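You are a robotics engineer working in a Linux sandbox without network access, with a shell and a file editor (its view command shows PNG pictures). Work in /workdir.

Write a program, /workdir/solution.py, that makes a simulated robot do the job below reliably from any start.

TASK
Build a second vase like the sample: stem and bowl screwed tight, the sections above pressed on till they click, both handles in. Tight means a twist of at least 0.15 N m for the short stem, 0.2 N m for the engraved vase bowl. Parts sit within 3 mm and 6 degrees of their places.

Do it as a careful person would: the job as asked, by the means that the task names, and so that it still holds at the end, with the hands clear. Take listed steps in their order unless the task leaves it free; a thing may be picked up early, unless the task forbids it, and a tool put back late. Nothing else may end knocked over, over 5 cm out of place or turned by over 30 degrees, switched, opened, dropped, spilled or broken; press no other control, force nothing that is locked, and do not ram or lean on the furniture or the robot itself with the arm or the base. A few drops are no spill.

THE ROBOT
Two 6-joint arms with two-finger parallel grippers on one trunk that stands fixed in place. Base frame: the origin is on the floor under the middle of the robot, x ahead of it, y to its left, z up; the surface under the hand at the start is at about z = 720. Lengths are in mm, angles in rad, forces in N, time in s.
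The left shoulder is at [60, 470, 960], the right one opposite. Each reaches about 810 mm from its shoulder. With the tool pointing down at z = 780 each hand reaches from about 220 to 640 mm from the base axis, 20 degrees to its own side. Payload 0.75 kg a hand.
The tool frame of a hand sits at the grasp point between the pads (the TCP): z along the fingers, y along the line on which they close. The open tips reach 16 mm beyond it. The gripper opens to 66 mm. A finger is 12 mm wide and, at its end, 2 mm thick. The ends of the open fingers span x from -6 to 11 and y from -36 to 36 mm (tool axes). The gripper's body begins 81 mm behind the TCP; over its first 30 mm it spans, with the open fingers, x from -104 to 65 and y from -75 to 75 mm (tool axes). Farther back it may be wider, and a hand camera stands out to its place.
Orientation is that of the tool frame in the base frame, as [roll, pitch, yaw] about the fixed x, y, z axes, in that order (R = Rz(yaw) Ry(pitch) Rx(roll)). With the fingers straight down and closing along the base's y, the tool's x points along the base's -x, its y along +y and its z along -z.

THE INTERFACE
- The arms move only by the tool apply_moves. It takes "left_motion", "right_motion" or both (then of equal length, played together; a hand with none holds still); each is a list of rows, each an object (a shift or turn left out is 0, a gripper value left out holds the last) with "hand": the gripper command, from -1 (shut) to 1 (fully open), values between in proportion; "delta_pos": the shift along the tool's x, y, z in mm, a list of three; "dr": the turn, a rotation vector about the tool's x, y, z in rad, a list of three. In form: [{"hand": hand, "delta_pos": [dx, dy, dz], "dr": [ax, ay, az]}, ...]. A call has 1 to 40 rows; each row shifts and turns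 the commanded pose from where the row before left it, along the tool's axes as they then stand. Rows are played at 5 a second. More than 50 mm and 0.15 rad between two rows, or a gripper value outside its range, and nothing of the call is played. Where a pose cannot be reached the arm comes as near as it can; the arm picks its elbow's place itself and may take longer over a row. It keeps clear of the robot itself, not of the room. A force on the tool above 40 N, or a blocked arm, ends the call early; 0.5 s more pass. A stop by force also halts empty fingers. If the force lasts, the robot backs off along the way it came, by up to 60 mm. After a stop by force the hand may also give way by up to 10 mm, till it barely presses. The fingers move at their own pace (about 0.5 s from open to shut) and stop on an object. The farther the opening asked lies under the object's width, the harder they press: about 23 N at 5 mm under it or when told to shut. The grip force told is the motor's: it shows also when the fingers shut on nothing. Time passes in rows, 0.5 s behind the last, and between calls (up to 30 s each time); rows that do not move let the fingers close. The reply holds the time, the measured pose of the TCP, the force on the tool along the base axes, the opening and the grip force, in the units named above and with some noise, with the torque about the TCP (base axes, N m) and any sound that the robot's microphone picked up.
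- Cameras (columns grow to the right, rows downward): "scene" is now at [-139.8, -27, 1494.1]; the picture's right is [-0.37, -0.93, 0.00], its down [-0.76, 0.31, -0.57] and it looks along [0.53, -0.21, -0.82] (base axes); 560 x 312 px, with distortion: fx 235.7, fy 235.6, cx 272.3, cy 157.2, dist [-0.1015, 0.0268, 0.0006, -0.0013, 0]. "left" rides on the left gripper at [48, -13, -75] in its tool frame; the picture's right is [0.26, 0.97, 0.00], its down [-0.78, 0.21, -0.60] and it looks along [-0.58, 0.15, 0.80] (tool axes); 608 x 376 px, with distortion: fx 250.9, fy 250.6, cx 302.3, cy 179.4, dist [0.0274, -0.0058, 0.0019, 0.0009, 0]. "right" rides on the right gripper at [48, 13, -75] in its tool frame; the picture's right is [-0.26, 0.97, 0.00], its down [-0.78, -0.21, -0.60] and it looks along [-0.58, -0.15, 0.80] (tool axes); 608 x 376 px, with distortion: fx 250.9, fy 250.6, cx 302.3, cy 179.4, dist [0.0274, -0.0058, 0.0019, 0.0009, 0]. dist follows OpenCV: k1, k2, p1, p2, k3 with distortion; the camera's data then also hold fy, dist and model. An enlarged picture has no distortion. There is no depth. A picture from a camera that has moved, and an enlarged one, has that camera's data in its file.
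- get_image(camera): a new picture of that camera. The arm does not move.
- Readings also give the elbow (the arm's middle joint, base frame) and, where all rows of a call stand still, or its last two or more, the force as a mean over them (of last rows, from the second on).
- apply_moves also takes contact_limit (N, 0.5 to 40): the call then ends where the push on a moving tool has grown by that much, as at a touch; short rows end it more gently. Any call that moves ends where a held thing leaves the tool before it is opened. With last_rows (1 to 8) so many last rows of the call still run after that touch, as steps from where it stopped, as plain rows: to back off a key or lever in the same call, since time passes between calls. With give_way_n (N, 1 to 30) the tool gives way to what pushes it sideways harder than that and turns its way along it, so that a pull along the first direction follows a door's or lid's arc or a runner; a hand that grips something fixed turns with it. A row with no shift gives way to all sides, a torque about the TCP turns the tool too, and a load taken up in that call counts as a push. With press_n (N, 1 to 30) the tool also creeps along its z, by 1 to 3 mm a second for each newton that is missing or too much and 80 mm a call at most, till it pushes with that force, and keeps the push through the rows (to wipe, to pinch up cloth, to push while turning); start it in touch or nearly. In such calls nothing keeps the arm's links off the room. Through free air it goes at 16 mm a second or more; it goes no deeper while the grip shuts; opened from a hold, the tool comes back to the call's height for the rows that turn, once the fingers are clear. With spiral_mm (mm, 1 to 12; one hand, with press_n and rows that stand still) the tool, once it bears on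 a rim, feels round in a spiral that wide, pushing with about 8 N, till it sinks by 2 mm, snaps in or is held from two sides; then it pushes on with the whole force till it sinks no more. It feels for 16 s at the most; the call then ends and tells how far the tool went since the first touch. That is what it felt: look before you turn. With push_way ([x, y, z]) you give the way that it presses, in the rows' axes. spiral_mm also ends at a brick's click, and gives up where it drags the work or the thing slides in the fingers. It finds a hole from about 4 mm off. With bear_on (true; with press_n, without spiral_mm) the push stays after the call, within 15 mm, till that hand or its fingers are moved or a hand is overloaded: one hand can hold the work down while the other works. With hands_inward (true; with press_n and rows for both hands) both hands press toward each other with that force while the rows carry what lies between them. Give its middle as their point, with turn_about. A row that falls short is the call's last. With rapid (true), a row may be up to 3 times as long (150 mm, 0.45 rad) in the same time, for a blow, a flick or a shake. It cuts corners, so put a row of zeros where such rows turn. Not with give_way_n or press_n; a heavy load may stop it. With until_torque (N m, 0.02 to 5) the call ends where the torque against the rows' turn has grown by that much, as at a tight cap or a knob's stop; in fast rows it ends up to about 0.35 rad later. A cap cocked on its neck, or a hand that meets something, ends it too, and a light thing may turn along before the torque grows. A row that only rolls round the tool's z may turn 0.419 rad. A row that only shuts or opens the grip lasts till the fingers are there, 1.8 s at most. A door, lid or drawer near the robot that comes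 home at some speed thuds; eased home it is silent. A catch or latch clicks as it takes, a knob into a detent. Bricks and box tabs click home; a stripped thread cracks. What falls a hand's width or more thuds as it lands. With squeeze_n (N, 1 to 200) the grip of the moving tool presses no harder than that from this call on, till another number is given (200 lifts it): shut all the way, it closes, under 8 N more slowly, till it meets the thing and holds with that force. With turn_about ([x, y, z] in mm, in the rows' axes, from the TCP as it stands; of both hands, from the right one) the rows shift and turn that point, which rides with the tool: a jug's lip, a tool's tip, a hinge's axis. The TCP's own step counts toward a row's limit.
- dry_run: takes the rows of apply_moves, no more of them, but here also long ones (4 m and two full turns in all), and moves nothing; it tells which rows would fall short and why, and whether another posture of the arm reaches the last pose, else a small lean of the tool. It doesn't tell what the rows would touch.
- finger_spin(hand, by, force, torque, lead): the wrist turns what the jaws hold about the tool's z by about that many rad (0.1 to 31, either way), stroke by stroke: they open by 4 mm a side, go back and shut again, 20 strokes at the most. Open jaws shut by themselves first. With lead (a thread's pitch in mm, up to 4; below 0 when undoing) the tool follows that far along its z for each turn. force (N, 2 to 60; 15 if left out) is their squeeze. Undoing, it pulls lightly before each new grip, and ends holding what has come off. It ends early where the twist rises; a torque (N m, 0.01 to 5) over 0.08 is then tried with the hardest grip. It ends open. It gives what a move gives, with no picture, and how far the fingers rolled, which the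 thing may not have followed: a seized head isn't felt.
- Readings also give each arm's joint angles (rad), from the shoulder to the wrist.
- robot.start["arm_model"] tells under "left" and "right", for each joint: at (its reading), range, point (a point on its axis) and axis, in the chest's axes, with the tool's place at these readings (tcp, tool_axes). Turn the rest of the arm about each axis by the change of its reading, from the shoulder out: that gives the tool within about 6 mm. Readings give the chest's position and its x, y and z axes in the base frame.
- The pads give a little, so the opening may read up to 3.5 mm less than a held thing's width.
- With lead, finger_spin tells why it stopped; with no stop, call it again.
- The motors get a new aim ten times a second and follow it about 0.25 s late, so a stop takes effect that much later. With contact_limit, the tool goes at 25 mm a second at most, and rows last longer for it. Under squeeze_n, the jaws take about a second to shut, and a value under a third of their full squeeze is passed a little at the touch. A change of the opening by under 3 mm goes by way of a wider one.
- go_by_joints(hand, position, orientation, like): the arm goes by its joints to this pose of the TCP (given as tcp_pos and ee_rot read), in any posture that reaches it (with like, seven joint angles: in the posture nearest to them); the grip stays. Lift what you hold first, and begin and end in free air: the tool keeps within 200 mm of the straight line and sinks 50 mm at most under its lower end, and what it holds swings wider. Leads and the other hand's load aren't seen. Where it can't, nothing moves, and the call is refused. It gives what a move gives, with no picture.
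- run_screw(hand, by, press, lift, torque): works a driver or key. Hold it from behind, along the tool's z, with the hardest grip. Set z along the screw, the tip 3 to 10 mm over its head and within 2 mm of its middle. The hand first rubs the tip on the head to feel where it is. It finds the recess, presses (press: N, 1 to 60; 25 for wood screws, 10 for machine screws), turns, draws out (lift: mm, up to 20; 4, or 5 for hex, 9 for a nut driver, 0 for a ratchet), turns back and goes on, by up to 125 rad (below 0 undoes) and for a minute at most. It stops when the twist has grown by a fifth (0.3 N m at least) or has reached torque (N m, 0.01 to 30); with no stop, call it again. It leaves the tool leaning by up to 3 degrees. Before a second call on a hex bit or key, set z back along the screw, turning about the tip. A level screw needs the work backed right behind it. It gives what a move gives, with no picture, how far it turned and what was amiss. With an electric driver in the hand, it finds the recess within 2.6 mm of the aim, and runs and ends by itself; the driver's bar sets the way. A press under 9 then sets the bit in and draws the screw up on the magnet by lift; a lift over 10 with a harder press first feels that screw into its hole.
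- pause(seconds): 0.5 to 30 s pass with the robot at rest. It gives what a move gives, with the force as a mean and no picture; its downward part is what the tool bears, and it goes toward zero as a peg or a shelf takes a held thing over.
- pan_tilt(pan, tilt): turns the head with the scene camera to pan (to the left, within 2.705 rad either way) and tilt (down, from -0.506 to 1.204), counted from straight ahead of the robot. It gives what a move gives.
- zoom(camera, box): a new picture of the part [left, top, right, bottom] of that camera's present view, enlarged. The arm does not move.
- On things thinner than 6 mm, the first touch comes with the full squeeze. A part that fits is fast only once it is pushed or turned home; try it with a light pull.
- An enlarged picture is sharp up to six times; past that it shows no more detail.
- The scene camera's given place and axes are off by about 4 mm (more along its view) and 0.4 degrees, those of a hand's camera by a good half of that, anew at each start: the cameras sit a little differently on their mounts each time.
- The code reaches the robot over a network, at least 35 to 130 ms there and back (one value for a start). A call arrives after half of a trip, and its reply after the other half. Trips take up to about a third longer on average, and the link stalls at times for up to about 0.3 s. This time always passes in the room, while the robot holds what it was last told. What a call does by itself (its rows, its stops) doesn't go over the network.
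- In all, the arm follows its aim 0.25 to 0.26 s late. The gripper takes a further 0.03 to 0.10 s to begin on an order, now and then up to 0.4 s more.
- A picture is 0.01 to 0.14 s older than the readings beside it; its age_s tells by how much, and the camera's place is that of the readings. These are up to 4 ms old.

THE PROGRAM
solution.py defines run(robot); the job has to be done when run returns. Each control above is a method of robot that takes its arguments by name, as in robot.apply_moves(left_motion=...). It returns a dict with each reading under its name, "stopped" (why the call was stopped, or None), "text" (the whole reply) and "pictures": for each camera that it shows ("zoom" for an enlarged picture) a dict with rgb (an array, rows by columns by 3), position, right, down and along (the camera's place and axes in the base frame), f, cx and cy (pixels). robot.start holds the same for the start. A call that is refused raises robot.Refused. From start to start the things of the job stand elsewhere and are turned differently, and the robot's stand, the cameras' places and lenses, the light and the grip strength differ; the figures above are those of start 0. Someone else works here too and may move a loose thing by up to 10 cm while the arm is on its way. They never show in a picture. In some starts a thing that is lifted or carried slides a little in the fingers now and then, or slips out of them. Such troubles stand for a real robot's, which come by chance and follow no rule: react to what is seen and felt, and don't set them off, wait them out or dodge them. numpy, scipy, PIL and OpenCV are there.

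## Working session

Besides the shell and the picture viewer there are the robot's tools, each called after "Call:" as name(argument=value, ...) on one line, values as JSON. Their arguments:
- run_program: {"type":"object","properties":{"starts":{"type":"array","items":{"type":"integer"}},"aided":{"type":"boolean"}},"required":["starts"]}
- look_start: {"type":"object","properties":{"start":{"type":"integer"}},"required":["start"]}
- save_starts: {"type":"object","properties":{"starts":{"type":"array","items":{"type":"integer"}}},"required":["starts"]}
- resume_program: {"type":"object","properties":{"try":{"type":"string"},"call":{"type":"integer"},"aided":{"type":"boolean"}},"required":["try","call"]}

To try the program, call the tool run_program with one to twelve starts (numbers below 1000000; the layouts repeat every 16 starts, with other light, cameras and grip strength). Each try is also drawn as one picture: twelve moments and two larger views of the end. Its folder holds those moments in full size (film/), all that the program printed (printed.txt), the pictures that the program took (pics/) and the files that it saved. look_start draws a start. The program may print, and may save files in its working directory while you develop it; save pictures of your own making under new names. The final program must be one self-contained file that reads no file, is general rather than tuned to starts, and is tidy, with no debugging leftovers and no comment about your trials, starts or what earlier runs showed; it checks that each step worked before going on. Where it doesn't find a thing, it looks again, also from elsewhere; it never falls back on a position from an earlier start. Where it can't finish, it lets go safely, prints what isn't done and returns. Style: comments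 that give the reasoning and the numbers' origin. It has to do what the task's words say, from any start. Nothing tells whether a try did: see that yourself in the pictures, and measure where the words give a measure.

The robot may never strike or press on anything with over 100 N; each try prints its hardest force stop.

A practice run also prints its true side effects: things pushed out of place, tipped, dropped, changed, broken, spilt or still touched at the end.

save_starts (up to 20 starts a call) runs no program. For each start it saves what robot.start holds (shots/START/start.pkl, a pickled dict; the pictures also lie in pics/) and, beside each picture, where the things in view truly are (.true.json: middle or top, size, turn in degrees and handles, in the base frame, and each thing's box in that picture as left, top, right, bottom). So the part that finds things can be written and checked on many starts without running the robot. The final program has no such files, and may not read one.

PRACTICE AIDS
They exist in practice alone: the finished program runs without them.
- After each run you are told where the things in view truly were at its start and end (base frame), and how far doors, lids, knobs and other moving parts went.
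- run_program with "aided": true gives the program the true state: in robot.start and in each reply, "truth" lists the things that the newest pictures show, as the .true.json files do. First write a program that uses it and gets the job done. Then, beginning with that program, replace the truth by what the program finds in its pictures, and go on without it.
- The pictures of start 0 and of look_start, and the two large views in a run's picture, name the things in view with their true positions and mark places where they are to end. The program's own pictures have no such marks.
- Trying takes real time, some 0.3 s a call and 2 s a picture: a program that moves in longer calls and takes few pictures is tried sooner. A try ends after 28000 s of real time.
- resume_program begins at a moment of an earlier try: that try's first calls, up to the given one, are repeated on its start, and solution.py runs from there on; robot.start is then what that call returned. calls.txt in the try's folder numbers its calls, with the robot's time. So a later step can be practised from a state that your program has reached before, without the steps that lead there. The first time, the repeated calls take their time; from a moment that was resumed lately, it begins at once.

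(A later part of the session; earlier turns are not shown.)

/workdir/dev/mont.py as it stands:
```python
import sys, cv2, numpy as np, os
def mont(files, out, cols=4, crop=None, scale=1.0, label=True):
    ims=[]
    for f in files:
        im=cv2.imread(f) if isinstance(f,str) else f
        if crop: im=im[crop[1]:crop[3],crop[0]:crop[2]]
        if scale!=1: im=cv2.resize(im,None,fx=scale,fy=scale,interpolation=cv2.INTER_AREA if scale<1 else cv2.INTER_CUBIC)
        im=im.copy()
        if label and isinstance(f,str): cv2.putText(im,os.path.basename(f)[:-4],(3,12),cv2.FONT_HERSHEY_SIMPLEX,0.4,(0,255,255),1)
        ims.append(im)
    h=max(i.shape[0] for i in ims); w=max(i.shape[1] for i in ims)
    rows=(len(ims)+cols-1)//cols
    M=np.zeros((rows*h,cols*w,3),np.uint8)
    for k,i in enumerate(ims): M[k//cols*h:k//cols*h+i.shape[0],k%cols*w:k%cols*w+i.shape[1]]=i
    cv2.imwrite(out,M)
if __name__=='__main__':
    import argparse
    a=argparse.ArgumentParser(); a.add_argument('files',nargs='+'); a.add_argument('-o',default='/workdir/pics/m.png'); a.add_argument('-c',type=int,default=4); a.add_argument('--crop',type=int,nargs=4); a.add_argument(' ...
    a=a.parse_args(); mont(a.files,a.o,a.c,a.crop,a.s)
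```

```bash
cd /workdir; cat src/e_arm.py
```

```text
# ---------------------------------------------------------------- arms

JOINTS = [0, 1, 3, 4, 5, 6]     # the third of the seven readings is no joint
OPEN = 66.0
# A joint comes to rest at its command + SAG - PLAY after rising and at + SAG + PLAY after
# falling (rad; friction and gravity, measured with steps in free air). Every move refines both.
SAG = 0.001 * vec(0, 18, 9, -0.5, 0.5, 0)
PLAY = 0.001 * vec(5.5, 12.5, 7.5, 2.5, 2.5, 5.5)
SCATTER = 0.001 * vec(1.3, 1.5, 2.2, 2.5, 3.5, 3.0)     # of that rest, from move to move
# Balls (centre in the tool frame, radius) that cover the hand: rail, housing, camera, wrist.
HAND_BALLS = np.array([(0, y, -106, 33) for y in (-52, -18, 18, 52)] + [
    (-78, 0, -108, 35), (-42, 0, -122, 25), (51, 0, -79, 25), (0, 0, -152, 35), (0, 0, -200, 42)], float)
# The same for one finger, with y counted outward from its pad.
FINGER_BALLS = np.array([(0, 1, 10, 6.5), (0, 3, -2, 8), (0, 6, -16, 11), (0, 11, -34, 15), (0, 17, -60, 22)], float)


class Chain:
    """The kinematics of one arm, from the robot's own model."""

    def __init__(self, start, hand):
        model = start['arm_model'][hand]
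        chest = frame(start['chest position'], Rotation.from_matrix(np.transpose(start['chest axes'])).as_matrix())
        self.at, self.range = np.array(model['at'])[JOINTS], np.array(model['range'])[JOINTS]
        self.points = apply(chest, np.array(model['point'])[JOINTS])
        self.axes = unit(np.array(model['axis'])[JOINTS] @ chest[:3, :3].T)
        self.tool = chest @ frame(model['tcp'], Rotation.from_matrix(np.transpose(model['tool_axes'])).as_matrix())
        self.shoulder = self.points[1]
        self.upper, self.fore = norm(self.points[2] - self.points[1]), norm(self.points[4] - self.points[2])
        self.wrist = norm(self.tool[:3, 3] - self.points[4])

    def links(self, q):
        """The tool's pose and each joint's point and axis, for one posture or a stack of them."""
        q = np.asarray(q)
        turns = Rotation.from_rotvec(((q - self.at)[..., None] * self.axes).reshape(-1, 3)).as_matrix().reshape(*q.shape, 3, 3)
        R, t = np.broadcast_to(np.eye(3), q.shape[:-1] + (3, 3)), np.zeros(q.shape[:-1] + (3,))
        points, axes = np.empty(q.shape + (3,)), np.empty(q.shape + (3,))
        for i in range(6):
            points[..., i, :], axes[..., i, :] = R @ self.points[i] + t, R @ self.axes[i]
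            R = R @ turns[..., i, :, :]
            t = points[..., i, :] - R @ self.points[i]
        T = np.zeros(q.shape[:-1] + (4, 4))
        T[..., :3, :3], T[..., :3, 3], T[..., 3, 3] = R, t, 1
        return T @ self.tool, points, axes

    def pose(self, q):
        return self.links(q)[0]

    def jacobian(self, q, point=None):
        T, points, axes = self.links(q)
        return T, np.vstack([np.cross(axes, (T[:3, 3] if point is None else point) - points).T, axes.T])

    def solve(self, T, q):
        q = np.array(q, float)
        for _ in range(30):
            now, J = self.jacobian(q)
            error = difference(T, now)
            if norm(error[:3]) < 0.01 and norm(error[3:]) < 5e-5:
                return q
            step = np.linalg.lstsq(J, error, rcond=None)[0]
            q += step * min(1.0, 0.5 / np.abs(step).max())
        return None

    def guess(self, T):
        """An elbow-up posture near the pose T, or None beyond the arm's length."""
        wrist = T[:3, 3] - self.wrist * T[:3, 2] - self.shoulder
        if norm(wrist) > self.upper + self.fore - 2:
            return None
        half = math.acos(norm(wrist) / (self.upper + self.fore))
        slope = math.atan2(math.hypot(wrist[0], wrist[1]), wrist[2])
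        crank = 0.197       # the elbow sits 60 mm ahead of the 300 mm upper arm
        pitch = math.atan2(T[:2, 2] @ unit(wrist[:2]), T[2, 2]) % (2 * math.pi)
        q = vec(heading(wrist) * self.axes[0][2], slope - half - crank, 2 * half + crank, 0, pitch - slope - half, 0)
        across = self.pose(q)[:3, :3].T @ T[:3, 0]
        q[5] = heading(across) * np.sign(self.axes[5] @ self.tool[:3, 2])
        return q


class Arm:
    """One arm: its calibration, and moves that allow for its soft, sticky joints."""

    def __init__(self, cell, hand):
        self.cell, self.hand = cell, hand
        start = cell.robot.start
        self.chain = Chain(start, hand)
        self.offsets, self.base = np.zeros(6), np.zeros(3)      # true = read + offsets, then shifted by base
        self.sightings = []
        self.friction = np.c_[SAG, PLAY]
        self.doubt = np.array([np.diag([sag, 0.2 * play]) ** 2 for sag, play in zip(0.001 + 0.25 * np.abs(SAG), PLAY)])
        self.held = None                # the Body in the fingers, its pose in the tool frame
        self.take(start)
        self.aim, self.command = self.q.copy(), self.chain.pose(self.q)
        self.mount = self.told_mount = inverse(self.command) @ View(start['pictures'][hand]).told

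    def take(self, reply):
        def value(name):
            return reply[f'{self.hand}_{name}']
        read = frame(value('tcp_pos'), Rotation.from_euler('xyz', value('ee_rot')).as_matrix())
        # Joints are read in steps of 0.1 degree, the TCP to 0.1 mm: together they tell more than either.
        q = np.array(value('joint angles'))[JOINTS]
        T, J = self.chain.jacobian(q)
        weight = vec(0.15, 0.15, 0.15, 0.002, 0.002, 0.002) ** -2.0
        self.q = q + np.linalg.solve(J.T @ (J * weight[:, None]) + np.eye(6) / 0.0006 ** 2, J.T @ (weight * difference(read, T)))
        self.gap, self.force, self.torque = value('finger_gap'), np.array(value('wrist_force')), np.array(value('ft_torque'))

    # -- where the tool truly is

    def tool_at(self, q):
        return frame(self.base) @ self.chain.pose(np.asarray(q) + self.offsets)

    @property
    def tool(self):
        return self.tool_at(self.q)

    def posture(self, T, near=None):
        """The joint readings that put the tool truly at T; None if out of reach or near a singular posture."""
        T = frame(-self.base) @ T
        q = self.chain.guess(T) if near is None else near + self.offsets
        q = None if q is None else self.chain.solve(T, q)
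        if q is None:
            return None
        q = q - self.offsets
        within = (q > self.chain.range[:, 0] + 0.06).all() and (q < self.chain.range[:, 1] - 0.06).all()
        return q if within and q[2] > 0.36 and q[4] > 0.25 and abs(q[3]) < 1.5 else None

    def learn(self, camera, cov):
        """Adds a sighting of the hand camera's true pose; refits joint offsets, base and mount to all sightings."""
        self.sightings.append((self.q.copy(), camera, cov + np.diag([0.7] * 3 + [0.002] * 3) ** 2))
        prior = np.diag(vec(0.02, 0.02, 0.03, 0.06, 0.06, 0.08, 6, 6, 3, 2, 2, 2.5, 0.004, 0.004, 0.004) ** -2.0)
        x = np.r_[self.offsets, self.base, difference(self.mount, self.told_mount)]
        for _ in range(4):
            normal, right = prior.copy(), -prior @ x
            for q, seen, spread in self.sightings:
                tool = self.chain.pose(q + x[:6])
                expected = tool @ twist(x[9:], self.told_mount[:3, 3]) @ self.told_mount
                J = np.c_[self.chain.jacobian(q + x[:6], expected[:3, 3])[1], np.eye(6)[:, :3], np.kron(np.eye(2), tool[:3, :3])]
                error = difference(seen, shifted(expected, x[6:9]))
                weight = np.linalg.inv(spread)
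                weight /= max(1.0, error @ weight @ error / 20) if len(self.sightings) > 2 else 1.0
                normal += J.T @ weight @ J
                right += J.T @ weight @ error
            x = x + np.linalg.solve(normal, right)
        self.offsets, self.base = x[:6], x[6:9]
        self.mount = twist(x[9:], self.told_mount[:3, 3]) @ self.told_mount

    # -- keeping clear

    def balls(self, q, gap=None):
        """Centres (..., n, 3) and radii of balls that cover the hand, what it holds and the forearm."""
        gap = self.gap if gap is None else gap
        balls = [(FINGER_BALLS + [0, gap / 2, 0, 0]) * [1, side, 1, 1] for side in (1, -1)] + [HAND_BALLS]
        if self.held is not None:
            balls.append(np.c_[apply(self.held.pose, self.held.shape.balls[:, :3]), self.held.shape.balls[:, 3]])
        balls = np.vstack(balls)
        T, points, _ = self.chain.links(np.asarray(q) + self.offsets)
        centres = balls[:, :3] @ np.swapaxes(T[..., :3, :3], -1, -2) + T[..., None, :3, 3]
        share = vec(0.2, 0.36, 0.55, 0.78, 1.0)[:, None]
        forearm = points[..., 4:5, :] * (1 - share) + points[..., 2:3, :] * share
        return np.concatenate([centres, forearm], -2) + self.base, np.r_[balls[:, 3], 52, 50, 35, 35, 50]

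    def clearance(self, q, posts, gap=None, table=True):
        """The least distance to the posts (x, y, radius, top), the table and the other arm."""
        centres, radii = self.balls(q, gap)
        posts = np.reshape(posts, (-1, 4))
        side = np.linalg.norm(centres[..., None, :2] - posts[:, :2], axis=-1) - posts[:, 2]
        above = centres[..., None, 2] - posts[:, 3]
        room = np.hypot(np.maximum(side, 0), np.maximum(above, 0)) + np.minimum(np.maximum(side, above), 0)
        room = room.min(-1, initial=1e3)
        if table:
            room = np.minimum(room, centres[..., 2] - TABLE)
        others, sizes = self.other.balls(self.other.q)
        apart = (np.linalg.norm(centres[..., None, :] - others, axis=-1) - sizes).min(-1) - 15
        return (np.minimum(room, apart) - radii).min(-1)

    @property
    def other(self):
        return self.cell.arms['left' if self.hand == 'right' else 'right']

    def between(self, a, b, step=12.0):
        """Postures from a (left out) to b, straight in the joints and about `step` mm apart."""
        sweep = np.abs(b - a) @ vec(550, 550, 450, 200, 200, 110)
        count = int(0.7 * sweep / step) + 1
        return a + (b - a) * (np.arange(1, count + 1) / count)[:, None]

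    def route(self, goal, posts):
        """Postures that lead to the goal, well clear of everything; None if there is no way."""
        ends = self.clearance(np.array([self.q, goal]), posts)

        def free(a, b, margin):
            path = self.between(a, b, 20.0)
            # Near its two ends a route may be as close to things as those ends are.
            away = [np.abs(path - end) @ vec(550, 550, 450, 200, 200, 110) for end in (self.q, goal)]
            need = np.minimum(margin, np.minimum(ends[0] - 2 + 0.12 * away[0], ends[1] - 2 + 0.12 * away[1]))
            return (self.clearance(path, posts) > need).all()

        random = np.random.default_rng(0)
        for margin in (35.0, 22.0):
            if free(self.q, goal, margin):
                return [goal]
            vias = []
            for _ in range(260):
                # Vias lie round the direct way, mostly raised or drawn in toward the shoulder.
                via = self.q + (goal - self.q) * np.clip(random.uniform(-0.3, 1.3) + random.normal(0, 0.3, 6), 0, 1)
                via += random.uniform(0, 1) * (vec(0, -0.5, 0.3, 0, 0.1, 0) + random.normal(0, 1, 6) * vec(0.2, 0.3, 0.4, 0, 0.3, 0.3))
                if (via > self.chain.range[:, 0] + 0.1).all() and (via < self.chain.range[:, 1] - 0.1).all() \
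                        and via[4] > 0.3 and 0.4 < via[2] < 2.6 and self.tool_at(via)[2, 2] < -0.6:
                    vias.append(via)
            vias.sort(key=lambda v: norm(v - self.q) + norm(v - goal))
            first, last = [], []
            for via in vias:
                if self.clearance(via, posts) < margin:
                    continue
                leaves, arrives = free(self.q, via, margin), free(via, goal, margin)
                if leaves and arrives:
                    return [via, goal]
                if leaves or arrives:
                    (first if leaves else last).append(via)
            for a, b in sorted(((a, b) for a in first[:14] for b in last[:14]), key=lambda pair: norm(pair[0] - pair[1])):
                if free(a, b, margin):
                    return [a, b, goal]
        return None

    # -- moving

    def play(self, poses, opening=None, **options):
        """Plays commanded poses as rows. The robot rounds rows to 0.1 mm and 0.01 degree, so they are rounded here."""
        rows = []
        for T in poses:
            D = inverse(self.command) @ T
            shift, turn = D[:3, 3].round(1), np.radians(np.degrees(rotvec(D[:3, :3])).round(2))
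            self.command = self.command @ frame(shift, rot(turn))
            rows.append({'delta_pos': shift.tolist(), 'dr': turn.tolist()})
        aim = self.chain.solve(self.command, self.aim)
        self.aim = self.aim if aim is None else aim
        if opening is not None:
            rows[0]['hand'] = float(np.clip(2 * opening / OPEN - 1, -1, 1))
        for i in range(0, len(rows), 40):
            reply = self.cell.call('apply_moves', **{self.hand + '_motion': rows[i:i + 40]}, **options)
            if reply['stopped']:
                break
        return reply

    def shift(self, by, step=2.0, rest=0, **options):
        """Shifts the command without turning it: such rows scatter by 0.3 mm, rows that turn by 1 mm."""
        count = int(norm(by) / step) + 1
        return self.play([shifted(self.command, np.array(by) * min(k / count, 1)) for k in range(1, count + rest + 1)], **options)

    def send(self, aims, **options):
        """Plays commanded postures, split where a row would be too long."""
        poses = [self.command]
        for aim in aims:
            D = inverse(poses[-1]) @ self.chain.pose(aim)
            count = int(max(norm(D[:3, 3]) / 42, norm(rotvec(D[:3, :3])) / 0.135)) + 1
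            poses += list(self.chain.pose(self.aim + (aim - self.aim) * (np.arange(1, count + 1) / count)[:, None]))
            self.aim = np.array(aim)
        return self.play(poses[1:], **options)

    def follow(self, path, **options):
        """Takes the joints along a path of readings; each command leads its joint by the friction."""
        path = np.vstack([self.q, path])
        sag, play = self.friction.T
        slack, aims, run = np.clip(self.q - self.aim, sag - play, sag + play), [], np.zeros(6)
        for before, q in zip(path, path[1:]):
            way = np.sign(q - before) * (np.abs(q - before) > 1e-4)
            run = np.where(way * run < 0, 0, run) + way * np.abs(q - before)
            wanted = np.where(way != 0, sag - way * play, slack)
            if np.abs(wanted - slack).max() > 0.008:    # take up the play first, so that all joints start together
                aims.append(before - wanted)
            slack = wanted
            aims.append(q - slack)
        reply = self.send(aims + aims[-1:], **options)
        if not reply['stopped']:
            self.note_friction(run, norm((path[-1] - path[0])[1:3]))
        return reply

    def note_friction(self, run, distance):
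        """A Kalman step for sag and play of each joint that has just run one way."""
        self.doubt[:, 0, 0] += (0.6 * SAG * distance) ** 2 + 0.0004 ** 2
        for joint in np.flatnonzero(np.abs(run) > 0.005):
            row, doubt = vec(1, -np.sign(run[joint])), self.doubt[joint]
            gain = doubt @ row / (row @ doubt @ row + SCATTER[joint] ** 2)
            surprise = self.q[joint] - self.aim[joint] - row @ self.friction[joint]
            self.friction[joint] += gain * np.clip(surprise, -0.012, 0.012)
            self.doubt[joint] -= np.outer(gain, row @ doubt)

    def resync(self):
        """Sets the command anew where the arm stands, after a call that moved it by itself."""
        T = self.chain.pose(self.q - self.friction[:, 0])
        position, angles = T[:3, 3].round(1), Rotation.from_matrix(T[:3, :3]).as_euler('xyz').round(3)
        self.cell.call('go_by_joints', hand=self.hand, position=position.tolist(), orientation=angles.tolist(),
                       like=np.insert(self.q, 2, 0).tolist())
        self.command = frame(position, Rotation.from_euler('xyz', angles).as_matrix())
        self.aim = self.chain.solve(self.command, self.q)

    def travel(self, goal, posts, **options):
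        """Goes round the posts to a posture."""
        route = self.route(goal, posts)
        if route is None:
            return None
        path = [self.q]
        for via in route:
            leg = self.between(path[-1], via, 22.0 if self.held is not None else 34.0)
            ease = np.linspace(0, 1, len(leg) + 3)[1:]
            path += list(path[-1] + (via - path[-1]) * (0.5 * ease + 0.5 * np.sin(ease * math.pi / 2) ** 2)[:, None])
        return self.follow(path[1:], **options)

    def line(self, T, step):
        """Postures along the straight way to the pose T; None if one is out of reach."""
        start = self.tool
        way = difference(T, start)
        count = int(max(norm(way[:3]), 150 * norm(way[3:])) / step) + 1
        path = [self.q]
        for k in range(1, count + 1):
            path.append(self.posture(twist(way * k / count, start[:3, 3]) @ start, path[-1]))
            if path[-1] is None:
                return None
        return path[1:]

    def glide(self, T, step=10.0, **options):
        path = self.line(T, step)
        return None if path is None else self.follow(path, **options)

    def settle(self, T, point=(0, 0, 0), within=0.4):
        """Brings a point of the tool (tool frame) to its place at the pose T, ready to go on straight down.

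        The joints come in from the side on which they will go on, so that no play is left to take up.
        """
        q = self.posture(T, self.q)
        if q is None:
            return False
        J = self.chain.jacobian(q + self.offsets)[1]
        way = np.sign(np.linalg.solve(J, vec(0, 0, -1, 0, 0, 0))[:3]) * [0, 1, 1] + [1, 0, 0]
        lead = way * vec(0.005, 0.007, 0.014)
        lead = np.r_[lead, np.linalg.solve(J[3:, 3:], -J[3:, :3] @ lead)]
        for _ in range(4):
            self.follow([q - 1.7 * lead, q - lead])
            for share in (0.55, 0.8, 0.9, 0.9):
                self.shift(share * (apply(T, point) - apply(self.tool, point)), 4.0)
                error = apply(T, point) - apply(self.tool, point)
                if norm(error[:2]) < within and abs(error[2]) < 1.0:
                    return True
        return norm(error[:2]) < 2 * within

    def grip(self, opening, **options):
        return self.play([self.command] * 4, opening, **options)
```

```bash
cd /workdir; cat dev/lib.py dev/cell0.py dev/cell1.py dev/x3.py dev/show.py
```

```text
import os,glob,sys,pickle,json
_src=''.join(open(f).read() for f in sorted(glob.glob('/workdir/src/[a-z]_*.py')))
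exec(compile(_src,'/workdir/dev/_all.py','exec')); open('/workdir/dev/_all.py','w').write(_src)
sys.path.insert(0,'/workdir/dev')
from mont import mont
np.set_printoptions(precision=2,suppress=True,linewidth=200)
NAMES={'vase foot':'foot','black foot bead':'bead','short stem':'stem','engraved vase bowl':'bowl','copper band':'band','lugged shoulder':'shoulder','copper collar':'collar','black neck':'neck','round knop':'knop','fluted mouth':'mouth'}
def truth_bodies(truth):
    out={}
    for t in truth:
        if t['name'] in NAMES:
            n=NAMES[t['name']]; out[n]=Body(SHAPES[n],frame([t['centre'][0],t['centre'][1],TABLE],rot(UP*math.radians(t['yaw']))))
    return out
def draw(view,bodies,S=1,pixels=4,crop=None):
    im=np.clip(view.rgb,0,255).astype(np.uint8)[:,:,::-1].copy()
    if S!=1: im=cv2.resize(im,None,fx=S,fy=S,interpolation=cv2.INTER_CUBIC)
    for b in bodies:
        if not b.drawn: continue
        o=Outline(view,b,bodies,pixels)
        for uv,rim in zip(o.uv,o.rim):
            cv2.circle(im,tuple(int(x) for x in ((uv+0.5)*S-0.5)*16),14,(0,255,0) if rim else (255,0,255),-1,cv2.LINE_AA,4)
    if crop is not None:
        c=view.project(crop[0])*S; h=crop[1]
        im=cv2.getRectSubPix(im,(2*h,2*h),(float(int(c[0])),float(int(c[1]))))
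    return im
def mkview(pic,pose=None,table=None):
    rgb=np.float32(pic['rgb'])
    return View(pic,pose,np.median(rgb[:len(rgb)*2//3].reshape(-1,3),axis=0) if table is None else table)
def loadpic(f):
    p=json.load(open(f+'.json')); p['rgb']=cv2.imread(f+'.png')[:,:,::-1].copy(); return p
def stack_bodies(T,mover=None,upto=10):
    z=0;out=[]
    for n in ORDER[:upto]:
        out.append(Body(SHAPES[n],T@frame([0,0,z]),mover)); z+=SHAPES[n].seat
    return out

import pickle
def readings(r): return {k: v for k, v in r.items() if k not in ('pictures', 'arm_model')}
STD = ('time_s', 'left_', 'right_', 'chest', 'head pan')
def extra(r): return ' | '.join(l for l in r['text'].split('\n') if not l.startswith(STD) and 'joints allow' not in l)
np.set_printoptions(precision=2, suppress=True, linewidth=200)
class Cell0:
    def __init__(s, robot):
        s.robot = robot; s.arms = {}; s.log = []
        for h in ('left', 'right'): s.arms[h] = Arm(s, h)
        for a in s.arms.values(): a.resync()
    def call(s, name, **kw):
        r = getattr(s.robot, name)(**kw)
        if 'left_tcp_pos' in r:
            for a in s.arms.values(): a.take(r)
            if extra(r): print('   #', name, extra(r))
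            s.r = r
        if r.get('truth'): s.truth = r['truth']
        return r
def leaning(arm, P, lean, turn=0.):
    return frame(P, rot(UP * heading(np.array(P) - arm.chain.shoulder)) @ rot([0, -lean, 0]) @ DOWN @ rot([0, 0, turn]))

NAMES={'vase foot':'foot','black foot bead':'bead','short stem':'stem','engraved vase bowl':'bowl','copper band':'band','lugged shoulder':'shoulder','copper collar':'collar','black neck':'neck','round knop':'knop','fluted mouth':'mouth'}
def finger_bodies(arm):
    out = []
    for side in (1, -1):
        g = arm.gap / 2
        h = Hull([(x, side * (g + y), z) for x, y, z in [(-6, 0, 17), (8, 0, 17), (-6, 3, 17), (8, 3, 17), (-22, 0, -65), (22, 0, -65), (-22, 42, -65), (22, 42, -65)]], False)
        out.append(Body(Shape('black', [h]), arm.tool, drawn=False))
    return out
class Cell1(Cell0):
    def __init__(s, robot):
        Cell0.__init__(s, robot)
        s.table = {}; s.rec = []; s.things = {}; s.fixed = []; s.true = {}
        s.lens = {k: View(p) for k, p in robot.start['pictures'].items()}
        s.note(robot.start['truth'])
    def note(s, truth):
        for t in truth or []: s.true[NAMES.get(t['name'], t['name'])] = t
    def from_truth(s):
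        for n in ORDER:
            t = s.true[n]; s.things[n] = Body(SHAPES[n], frame([*t['centre'][:2], TABLE], rot(UP * math.radians(t['yaw']))))
        c = s.true['sample vase']['centre']; b = s.true['handle block']['centre']
        s.fixed = [(c[0], c[1], 60, 950), (c[0], c[1], 32, 1010), (c[0] - 80, c[1] - 20, 42, 750), (b[0], b[1], 56, 816), (c[0] + 259, c[1] + 495, 100, 850)]
    def posts(s, *skip):
        return s.fixed + [(*b.pose[:2, 3], b.shape.radius + 9 * (n == 'shoulder'), b.pose[2, 3] + b.shape.height) for n, b in s.things.items() if n not in skip]
    def view(s, camera, at=None, span=30., tag=None):
        lens = s.lens[camera]
        if camera in s.arms: lens.pose = s.arms[camera].tool @ s.arms[camera].mount
        if at is None:
            r = s.call('get_image', camera=camera); pic = r['pictures'][camera]
        else:
            half = max(span * lens.scale(at), lens.size[1] / 12) * lens.size / lens.size[1]
            half = np.minimum(half, lens.size / 2)
            c = np.clip(lens.project(at), half, lens.size - half)
            r = s.call('zoom', camera=camera, box=[int(round(v)) for v in (*(c - half), *(c + half))]); pic = r['pictures']['zoom']
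        s.note(r.get('truth'))
        if camera not in s.table:
            s.table[camera] = np.median(np.float32(pic['rgb'])[:120].reshape(-1, 3), axis=0)
        v = View(pic, lens.pose if camera in s.arms else None, s.table[camera])
        if camera == 'scene': lens.pose = v.pose
        s.rec.append(dict(tag=tag, camera=camera, pic=pic, pose=v.pose, table=s.table[camera], tools={h: a.tool for h, a in s.arms.items()}, gaps={h: a.gap for h, a in s.arms.items()}, truth=r.get('truth'), mounts={h: a.mount for h, a in s.arms.items()}))
        return v
    def save(s): pickle.dump(s.rec, open('rec.pkl', 'wb'))
    def sight(s, arm):
        v = s.view(arm.hand, tag='sight'); B = list(s.things.values()); scene = B + finger_bodies(arm); told = v.pose; best = None
        for roll in (np.arange(-8, 9, 2) * 0.0175 if not arm.sightings else (-0.03, 0, 0.03)):
            v.pose = told @ frame(R=rot([0, 0, roll]))
            sh, sc = best_shift(v, B, scene, 40 if len(arm.sightings) < 3 else 20)
            if best is None or sc > best[0]: best = (sc, sh, v.pose)
        sc, sh, v.pose = best
        v.pose = v.pose @ frame(R=rot([sh[1] / 280, -sh[0] / 280, 0]))
        m = Mover(v.eye, 10, 0.05)
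        q = fit([(v, m)], scene, (10, 8, 6, 4, 3, 2, 1.5, 1))
        n = sum(a for a, b in q); g = sum(a * b for a, b in q) / max(n, 1)
        d = difference(v.pose, told)
        print('sight', arm.hand, '%.2f %d %.2f' % (sc, n, g), d[:3].round(1), np.degrees(d[3:]).round(1))
        if g > 0.5: arm.learn(v.pose, 2 * m.cov)
    def calibrate(s, arm):
        P = np.array([b.pose[:3, 3] for b in s.things.values()]); rng = np.random.default_rng(1)
        for turn, lean in ((0, 0.1), (1.2, 0.0), (-1.2, 0.3), (0, 0.5), (0.6, -0.1), (-0.6, 0.1)):
            best = None
            for k in range(60):
                T = leaning(arm, vec(*(P.mean(0)[:2] + rng.normal(0, 110, 2)), rng.uniform(850, 940)), lean, turn)
                q = arm.posture(T)
                if q is None or q[2] > 2.4 or arm.clearance(q, s.posts()) < 45: continue
                cam = T @ arm.mount; d = P - cam[:3, 3]
                sc = np.sum((unit(d) @ (T[:3, :3] @ unit(vec(-0.3, 0, 0.95))) > 0.92) / np.linalg.norm(d, axis=1))
                if best is None or sc > best[0]: best = (sc, q)
            if best is not None and arm.travel(best[1], s.posts()): s.sight(arm)
        print('cal', arm.hand, np.degrees(arm.offsets).round(1), arm.base.round(1), difference(arm.mount, arm.told_mount)[:3].round(1))
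    def park(s, arm):
        arm.travel(arm.posture(leaning(arm, [280, 500 * np.sign(arm.chain.shoulder[1]), 1080], 0.1)), s.posts())
    def locate(s, arm, name):
        b = s.things[name]; mid = apply(b.pose, [0, 0, b.shape.height / 2])
        v = s.view(arm.hand, mid, max(b.shape.radius, b.shape.height / 2) + 12, tag='locate ' + name)
        scene = list(s.things.values()) + finger_bodies(arm)
        sh, sc = best_shift(v, [b], scene, 6 * v.scale(mid))
        b.pose = shifted(b.pose, v.pose[:3, :2] @ sh / v.scale(mid))
        m = Mover(mid, (4, 4, 2), (0.004, 0.004, 0.05)); nb = Body(b.shape, b.pose, m)
        q = fit([(v, None)], [nb] + finger_bodies(arm), (3, 2, 1.2, 0.8, 0.5))
        b.pose = frame(apply(m.motion, b.pose[:3, 3]), b.pose[:3, :3])
        print('locate', name, q[0], (b.pose[:3, 3] - [*s.true[name]['centre'][:2], TABLE]).round(1))
    GRIP = dict(foot=42, bead=18.5, stem=24, bowl=52, band=18.5, shoulder=19, collar=18.5, neck=24, knop=19, mouth=50)
    def pick(s, arm, name, lean=0., turn=0.):
        b = s.things[name]
        def grasp(): return leaning(arm, apply(b.pose, [0, 0, s.GRIP[name]]), lean, turn)
        T = grasp() @ frame([0, 0, -45])
        q = arm.posture(T)
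        if q is None or not arm.travel(q, s.posts(), opening=OPEN): print('no way', name); return False
        s.locate(arm, name)
        T = grasp()
        top = b.shape.height - s.GRIP[name] + 16 + 3
        arm.glide(T @ frame([0, 0, -max(top, 8)]), 8)
        arm.shift(np.r_[(T @ frame([0, 0, -max(top, 8)]))[:2, 3] - arm.tool[:2, 3], 0])
        arm.glide(T, 5)
        e = difference(T, arm.tool)[:3]
        arm.grip(0)
        arm.held = Body(b.shape, inverse(arm.tool) @ b.pose); s.was = (arm.tool, b); del s.things[name]
        print('gripped', name, 'gap', arm.gap, 'err', e.round(1), arm.force)
        arm.glide(shifted(arm.tool, [0, 0, 70]), 8)
        return True
    def put_back(s, arm, name):
        T, b = s.was
        arm.travel(arm.posture(shifted(T, [0, 0, 70])), s.posts()); arm.glide(shifted(T, [0, 0, 5]), 8); arm.glide(shifted(T, [0, 0, -1]), 2)
        arm.grip(OPEN); arm.held = None; s.things[name] = b
        arm.glide(shifted(T, [0, 0, 70]), 8)
def facing(P, head, lean, turn=0.):
    return frame(P, rot(UP * head) @ rot([0, -lean, 0]) @ DOWN @ rot([0, 0, turn]))
def watching(arm, P, head, lean, far):
    T = facing([0, 0, 0], head, lean)
    look = arm.mount[:3, 3] + far * unit(vec(-0.42, 0.1 * (1 if arm.hand == 'left' else -1), 0.9))
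    return shifted(T, np.array(P) - apply(T, look))

def run(robot):
    c = Cell1(robot); a = c.arms['left']; b = c.arms['right']
    try:
        c.from_truth(); c.park(b)
        c.calibrate(a); c.park(a); c.calibrate(b); c.park(b)
        P = vec(270, 10, 1130)
        def go(arm, T):
            q = arm.posture(T)
            if q is None or not arm.travel(q, c.posts()): print('cannot', arm.hand, q); return False
            return True
        go(b, watching(b, P, 1.4, 0.85, 205))
        for lean, turn, gap in ((0.1, 0, 66), (0.1, 0.8, 66), (0.1, 1.57, 66), (0.1, 2.4, 30), (0.1, -0.8, 30), (0.1, -1.57, 30), (0.8, 0, 30), (0.8, 1.0, 66)):
            if go(a, facing(P, -1.4, lean, turn)):
                a.grip(gap); c.view('right', apply(a.tool, [0, 0, -25]), 55, tag='finger')
                c.view('left', tag='own')
        for name in ('bead', 'stem', 'bowl', 'band', 'shoulder', 'collar', 'neck', 'knop', 'mouth', 'foot'):
            d = norm(c.things[name].pose[:2, 3] - a.chain.shoulder[:2])
            if d > 640: print('far', name); continue
            turn = 0
            if name == 'shoulder':
                turn = -wrap(math.radians(c.true[name]['yaw']) - heading(c.things[name].pose[:3, 3] - a.chain.shoulder), math.pi)
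            if not c.pick(a, name, 0 if d < 575 else 0.35, turn): continue
            sh = a.held.shape
            for lean, turn in ((0.35, 1.57), (0.35, 0.3), (1.0, 1.57)):
                if go(a, facing(P, -1.4, lean, turn)):
                    mid = apply(a.tool @ a.held.pose, [0, 0, sh.height / 2])
                    c.view('right', mid, max(sh.radius, sh.height / 2) + 12, tag='show ' + name); c.rec[-1]['held'] = a.held.pose
                    if turn < 1: c.view('left', mid, max(sh.radius, sh.height / 2) + 8, tag='held ' + name); c.rec[-1]['held'] = a.held.pose
            c.put_back(a, name)
    finally:
        c.save()
import pickle,sys,cv2,numpy as np
sys.path.insert(0,'/workdir/dev')
from mont import mont
import glob,re
run=glob.glob('/workdir/runs/%s_*'%sys.argv[1])[0]
R=pickle.load(open(run+'/rec.pkl','rb'))
pat=sys.argv[2]; cols=int(sys.argv[3]) if len(sys.argv)>3 else 3; sc=float(sys.argv[4]) if len(sys.argv)>4 else 1
ims=[]
for i,r in enumerate(R):
    if re.search(pat,'#%d %s'%(i,r['tag'])):
        im=r['pic']['rgb'][:,:,::-1]
        if r['camera']!='scene': im=im[::-1,::-1]
        im=cv2.resize(np.ascontiguousarray(im),None,fx=sc,fy=sc,interpolation=cv2.INTER_AREA); cv2.putText(im,'%d %s'%(i,r['tag']),(3,12),0,0.45,(0,255,255),1); ims.append(im)
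print(len(ims)); mont(ims,'/workdir/pics/m.png',cols)
```

View /workdir/start0/pics/000_scene.png

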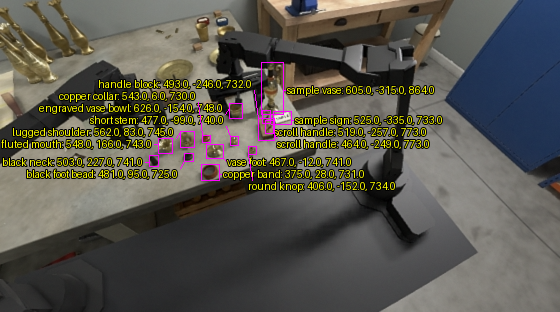

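```bash
cd /workdir; cat dev/fitprof.py dev/mont.py; ls runs/013_start12 runs/004_start0/pics | head -60; python3 dev/show.py 013 'show (mouth|shoulder)|held (mouth|shoulder)' 3 0.8
```

```text
from lib import *
from profiles import PROF
exec(open('/workdir/dev/cell1.py').read().split('class Cell1')[0])
class A: pass
def fingers(r,h):
    a=A(); a.gap=r['gaps'][h]; a.tool=r['tools'][h]; return finger_bodies(a)
def nearest(prof,rz):
    a=prof; d=np.roll(prof,-1,0)-prof
    t=np.clip(((rz[:,None]-a)*d).sum(-1)/np.maximum((d*d).sum(-1),1e-9),0,1)
    dist=np.linalg.norm(a+t[...,None]*d-rz[:,None],axis=-1); i=dist.argmin(1); k=np.arange(len(rz))
    W=np.zeros((len(rz),len(prof))); W[k,i]=1-t[k,i]; W[k,(i+1)%len(prof)]+=t[k,i]
    return W,dist[k,i]
def refine(name,prof,items,make,R0,rounds=(1.5,1,0.7,0.5,0.4,0.4)):
    """items: [view, pose, occluders]"""
    prof=np.array(prof,float); p0=prof.copy(); n=len(prof)
    for reach in rounds:
        sh=make(prof); rows=[]
        N=2*n+6*len(items)
        for k,(v,T,occ) in enumerate(items):
            b=Body(sh,T); o=Outline(v,b,[b]+occ,4)
            if len(o.P)==0: continue
            px=max(reach*o.scale,2.5); place,w=o.edges(v,px,v.grey)
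            m=Mover(T[:3,3],1,1); S=o.slopes(v,m); J=np.zeros((len(S),N)); J[:,2*n+6*k:2*n+6*k+6]=S
            L=apply(inverse(T),o.P); W,d=nearest(prof,np.c_[np.hypot(L[:,0],L[:,1]),L[:,2]]); W*=(d<0.02)[:,None]
            J[:,:n]=W*(S[:,:3]*(unit(L*[1,1,0])@T[:3,:3].T)).sum(1)[:,None]; J[:,n:2*n]=W*(S[:,:3]@T[:3,2])[:,None]
            one=np.ones(len(J)); rows.append((J,place,w,one*px,one*math.hypot(0.35,0.06*o.scale),one*0.3,one*k))
        J,place,w,px,noise,share,own=merged(rows)
        prior=np.diag(np.r_[np.where(p0[:,0]==0,1e6,1/0.5**2),np.where(p0[:,1]==0,1e6,1/0.6**2),np.tile([1/9]*3+[1/0.03**2]*3,len(items))])
        rhs=-prior@np.r_[(prof-p0).T.ravel(),np.zeros(6*len(items))]
        def tie(i,j,val,sd):
            r=np.zeros(N); r[i]=1; cur=prof.T.ravel()[i]
            if j is not None: r[j]=-1; cur-=prof.T.ravel()[j]
            prior[:]+=np.outer(r,r)/sd**2; rhs[:]+=r*(val-cur)/sd**2
        for i in range(n):
            j=(i+1)%n
            if p0[i,1]==p0[j,1]: tie(n+i,n+j,0,0.01)
            if p0[i,0]==p0[j,0]: tie(i,j,0,0.04)
        for i,val,sd in R0(p0): tie(i,None,val,sd)
        step=np.zeros(N)
        for nar in (0.6,0.45,0.35,0.25,0.2,0.15,0.15):
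            sg=np.maximum(px*nar,1.3*noise); pull=w*np.exp(-0.5*((place-(J@step)[:,None])/sg[:,None])**2); tot=pull.sum(1)
            tr=share*tot/(tot+0.1)/np.maximum(0.5*sg,noise)**2; aim=(pull*place).sum(1)/np.maximum(tot,1e-9)
            H=J.T@(J*tr[:,None])+prior; step=np.linalg.solve(H,J.T@(tr*aim)+rhs)
        prof+=step[:2*n].reshape(2,n).T; prof[:,0]=np.maximum(prof[:,0],0)
        for k,it in enumerate(items): it[1]=twist(step[2*n+6*k:2*n+6*k+6],it[1][:3,3])@it[1]
    found=(w*(np.abs(place-(J@step)[:,None])<2*noise[:,None]+0.3)).max(1)>0.12
    sd=np.sqrt(np.diag(np.linalg.inv(H)))[:2*n].reshape(2,n).T
    print(name,'found',[round(found[own==k].mean(),2) for k in range(len(items)) if (own==k).any()])
    print('  ',[(round(float(r),2),round(float(z),2)) for r,z in prof]); 
    return prof
def rim(r0=26.0,a=2.6,z0=44.6,az=0.0):
    t=np.linspace(0,2*math.pi,240,endpoint=False); c=np.cos(8*t)
    return Wire(np.c_[(r0+a*c)*np.cos(t),(r0+a*c)*np.sin(t),z0+az*c])
def maker(name):
    def make(prof):
        ex=[box((s*25,s*38),(-6.5,6.5),(12,28)) for s in (1,-1)] if name=='shoulder' else [rim()] if name=='mouth' else []
        return Shape(SHAPES[name].colour,[Lathe(prof,34 if name=='mouth' else None)]+ex,SHAPES[name].radius,SHAPES[name].height)
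    return make
if __name__=='__main__':
    R=pickle.load(open('/workdir/runs/013_start12/rec.pkl','rb')); out={}; Z=[]
    for name in sys.argv[1:]:
        make=maker(name); sh=make(PROF[name]); items=[]
        for r in R:
            if not r['tag'].endswith(' '+name): continue
            v=View(r['pic'],r['pose'],r['table'])
            if r['tag'].startswith('locate'):
                t=[t for t in r['truth'] if NAMES.get(t['name'])==name][0]; T=frame([*t['centre'][:2],TABLE],rot(UP*math.radians(t['yaw'])))
            else: T=r['tools']['left']@r['held']@frame([0,0,-5.3 if name=='mouth' else 0])
            occ=fingers(r,'left'); b=Body(sh,T); mid=apply(T,[0,0,sh.height/2])
            s,sc=best_shift(v,[b],[b]+occ,6*v.scale(mid)); T=shifted(T,v.pose[:3,:2]@s/v.scale(mid))
            m=Mover(apply(T,[0,0,sh.height/2]),2.5,0.03); q=fit([(v,None)],[Body(sh,T,m)]+occ,(3,2,1.5,1,1)); items.append([v,m.motion@T,occ])
        def R0(p0):
            n=len(p0); i=p0[:,0].argmax(); j=p0[:,1].argmax()
            if name=='mouth': return [(1,10.3,0.05)]
            return [(i,p0[i,0],0.08),(n+j,p0[j,1],0.12)]
        prof=refine(name,PROF[name],items,make,R0); sh=make(prof)
        for v,T,occ in items:
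            Z.append(draw(v,[Body(sh,T)]+occ,1,7,(apply(T,[0,0,sh.height/2]),180))[::-1,::-1])
    mont(Z,'/workdir/pics/m.png',5)
import sys, cv2, numpy as np, os
def mont(files, out, cols=4, crop=None, scale=1.0, label=True):
    ims=[]
    for f in files:
        im=cv2.imread(f) if isinstance(f,str) else f
        if crop: im=im[crop[1]:crop[3],crop[0]:crop[2]]
        if scale!=1: im=cv2.resize(im,None,fx=scale,fy=scale,interpolation=cv2.INTER_AREA if scale<1 else cv2.INTER_CUBIC)
        im=im.copy()
        if label and isinstance(f,str): cv2.putText(im,os.path.basename(f)[:-4],(3,12),cv2.FONT_HERSHEY_SIMPLEX,0.4,(0,255,255),1)
        ims.append(im)
    h=max(i.shape[0] for i in ims); w=max(i.shape[1] for i in ims)
    rows=(len(ims)+cols-1)//cols
    M=np.zeros((rows*h,cols*w,3),np.uint8)
    for k,i in enumerate(ims): M[k//cols*h:k//cols*h+i.shape[0],k%cols*w:k%cols*w+i.shape[1]]=i
    cv2.imwrite(out,M)
if __name__=='__main__':
    import argparse
    a=argparse.ArgumentParser(); a.add_argument('files',nargs='+'); a.add_argument('-o',default='/workdir/pics/m.png'); a.add_argument('-c',type=int,default=4); a.add_argument('--crop',type=int,nargs=4); a.add_argument('-s',type=float,default=1)
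    a=a.parse_args(); mont(a.files,a.o,a.c,a.crop,a.s)
runs/004_start0/pics:
000_left.json
000_left.png
000_right.json
000_right.png
000_scene.json
000_scene.png
003_right.json
003_right.png
004_zoom.json
004_zoom.png
005_zoom.json
005_zoom.png
008_right.json
008_right.png
009_zoom.json
009_zoom.png
010_zoom.json
010_zoom.png
012_right.json
012_right.png
013_zoom.json
013_zoom.png
014_zoom.json
014_zoom.png
015_zoom.json
015_zoom.png

runs/013_start12:
calls.txt
film
film.png
pics
printed.txt
rec.pkl
solution.py
8
```

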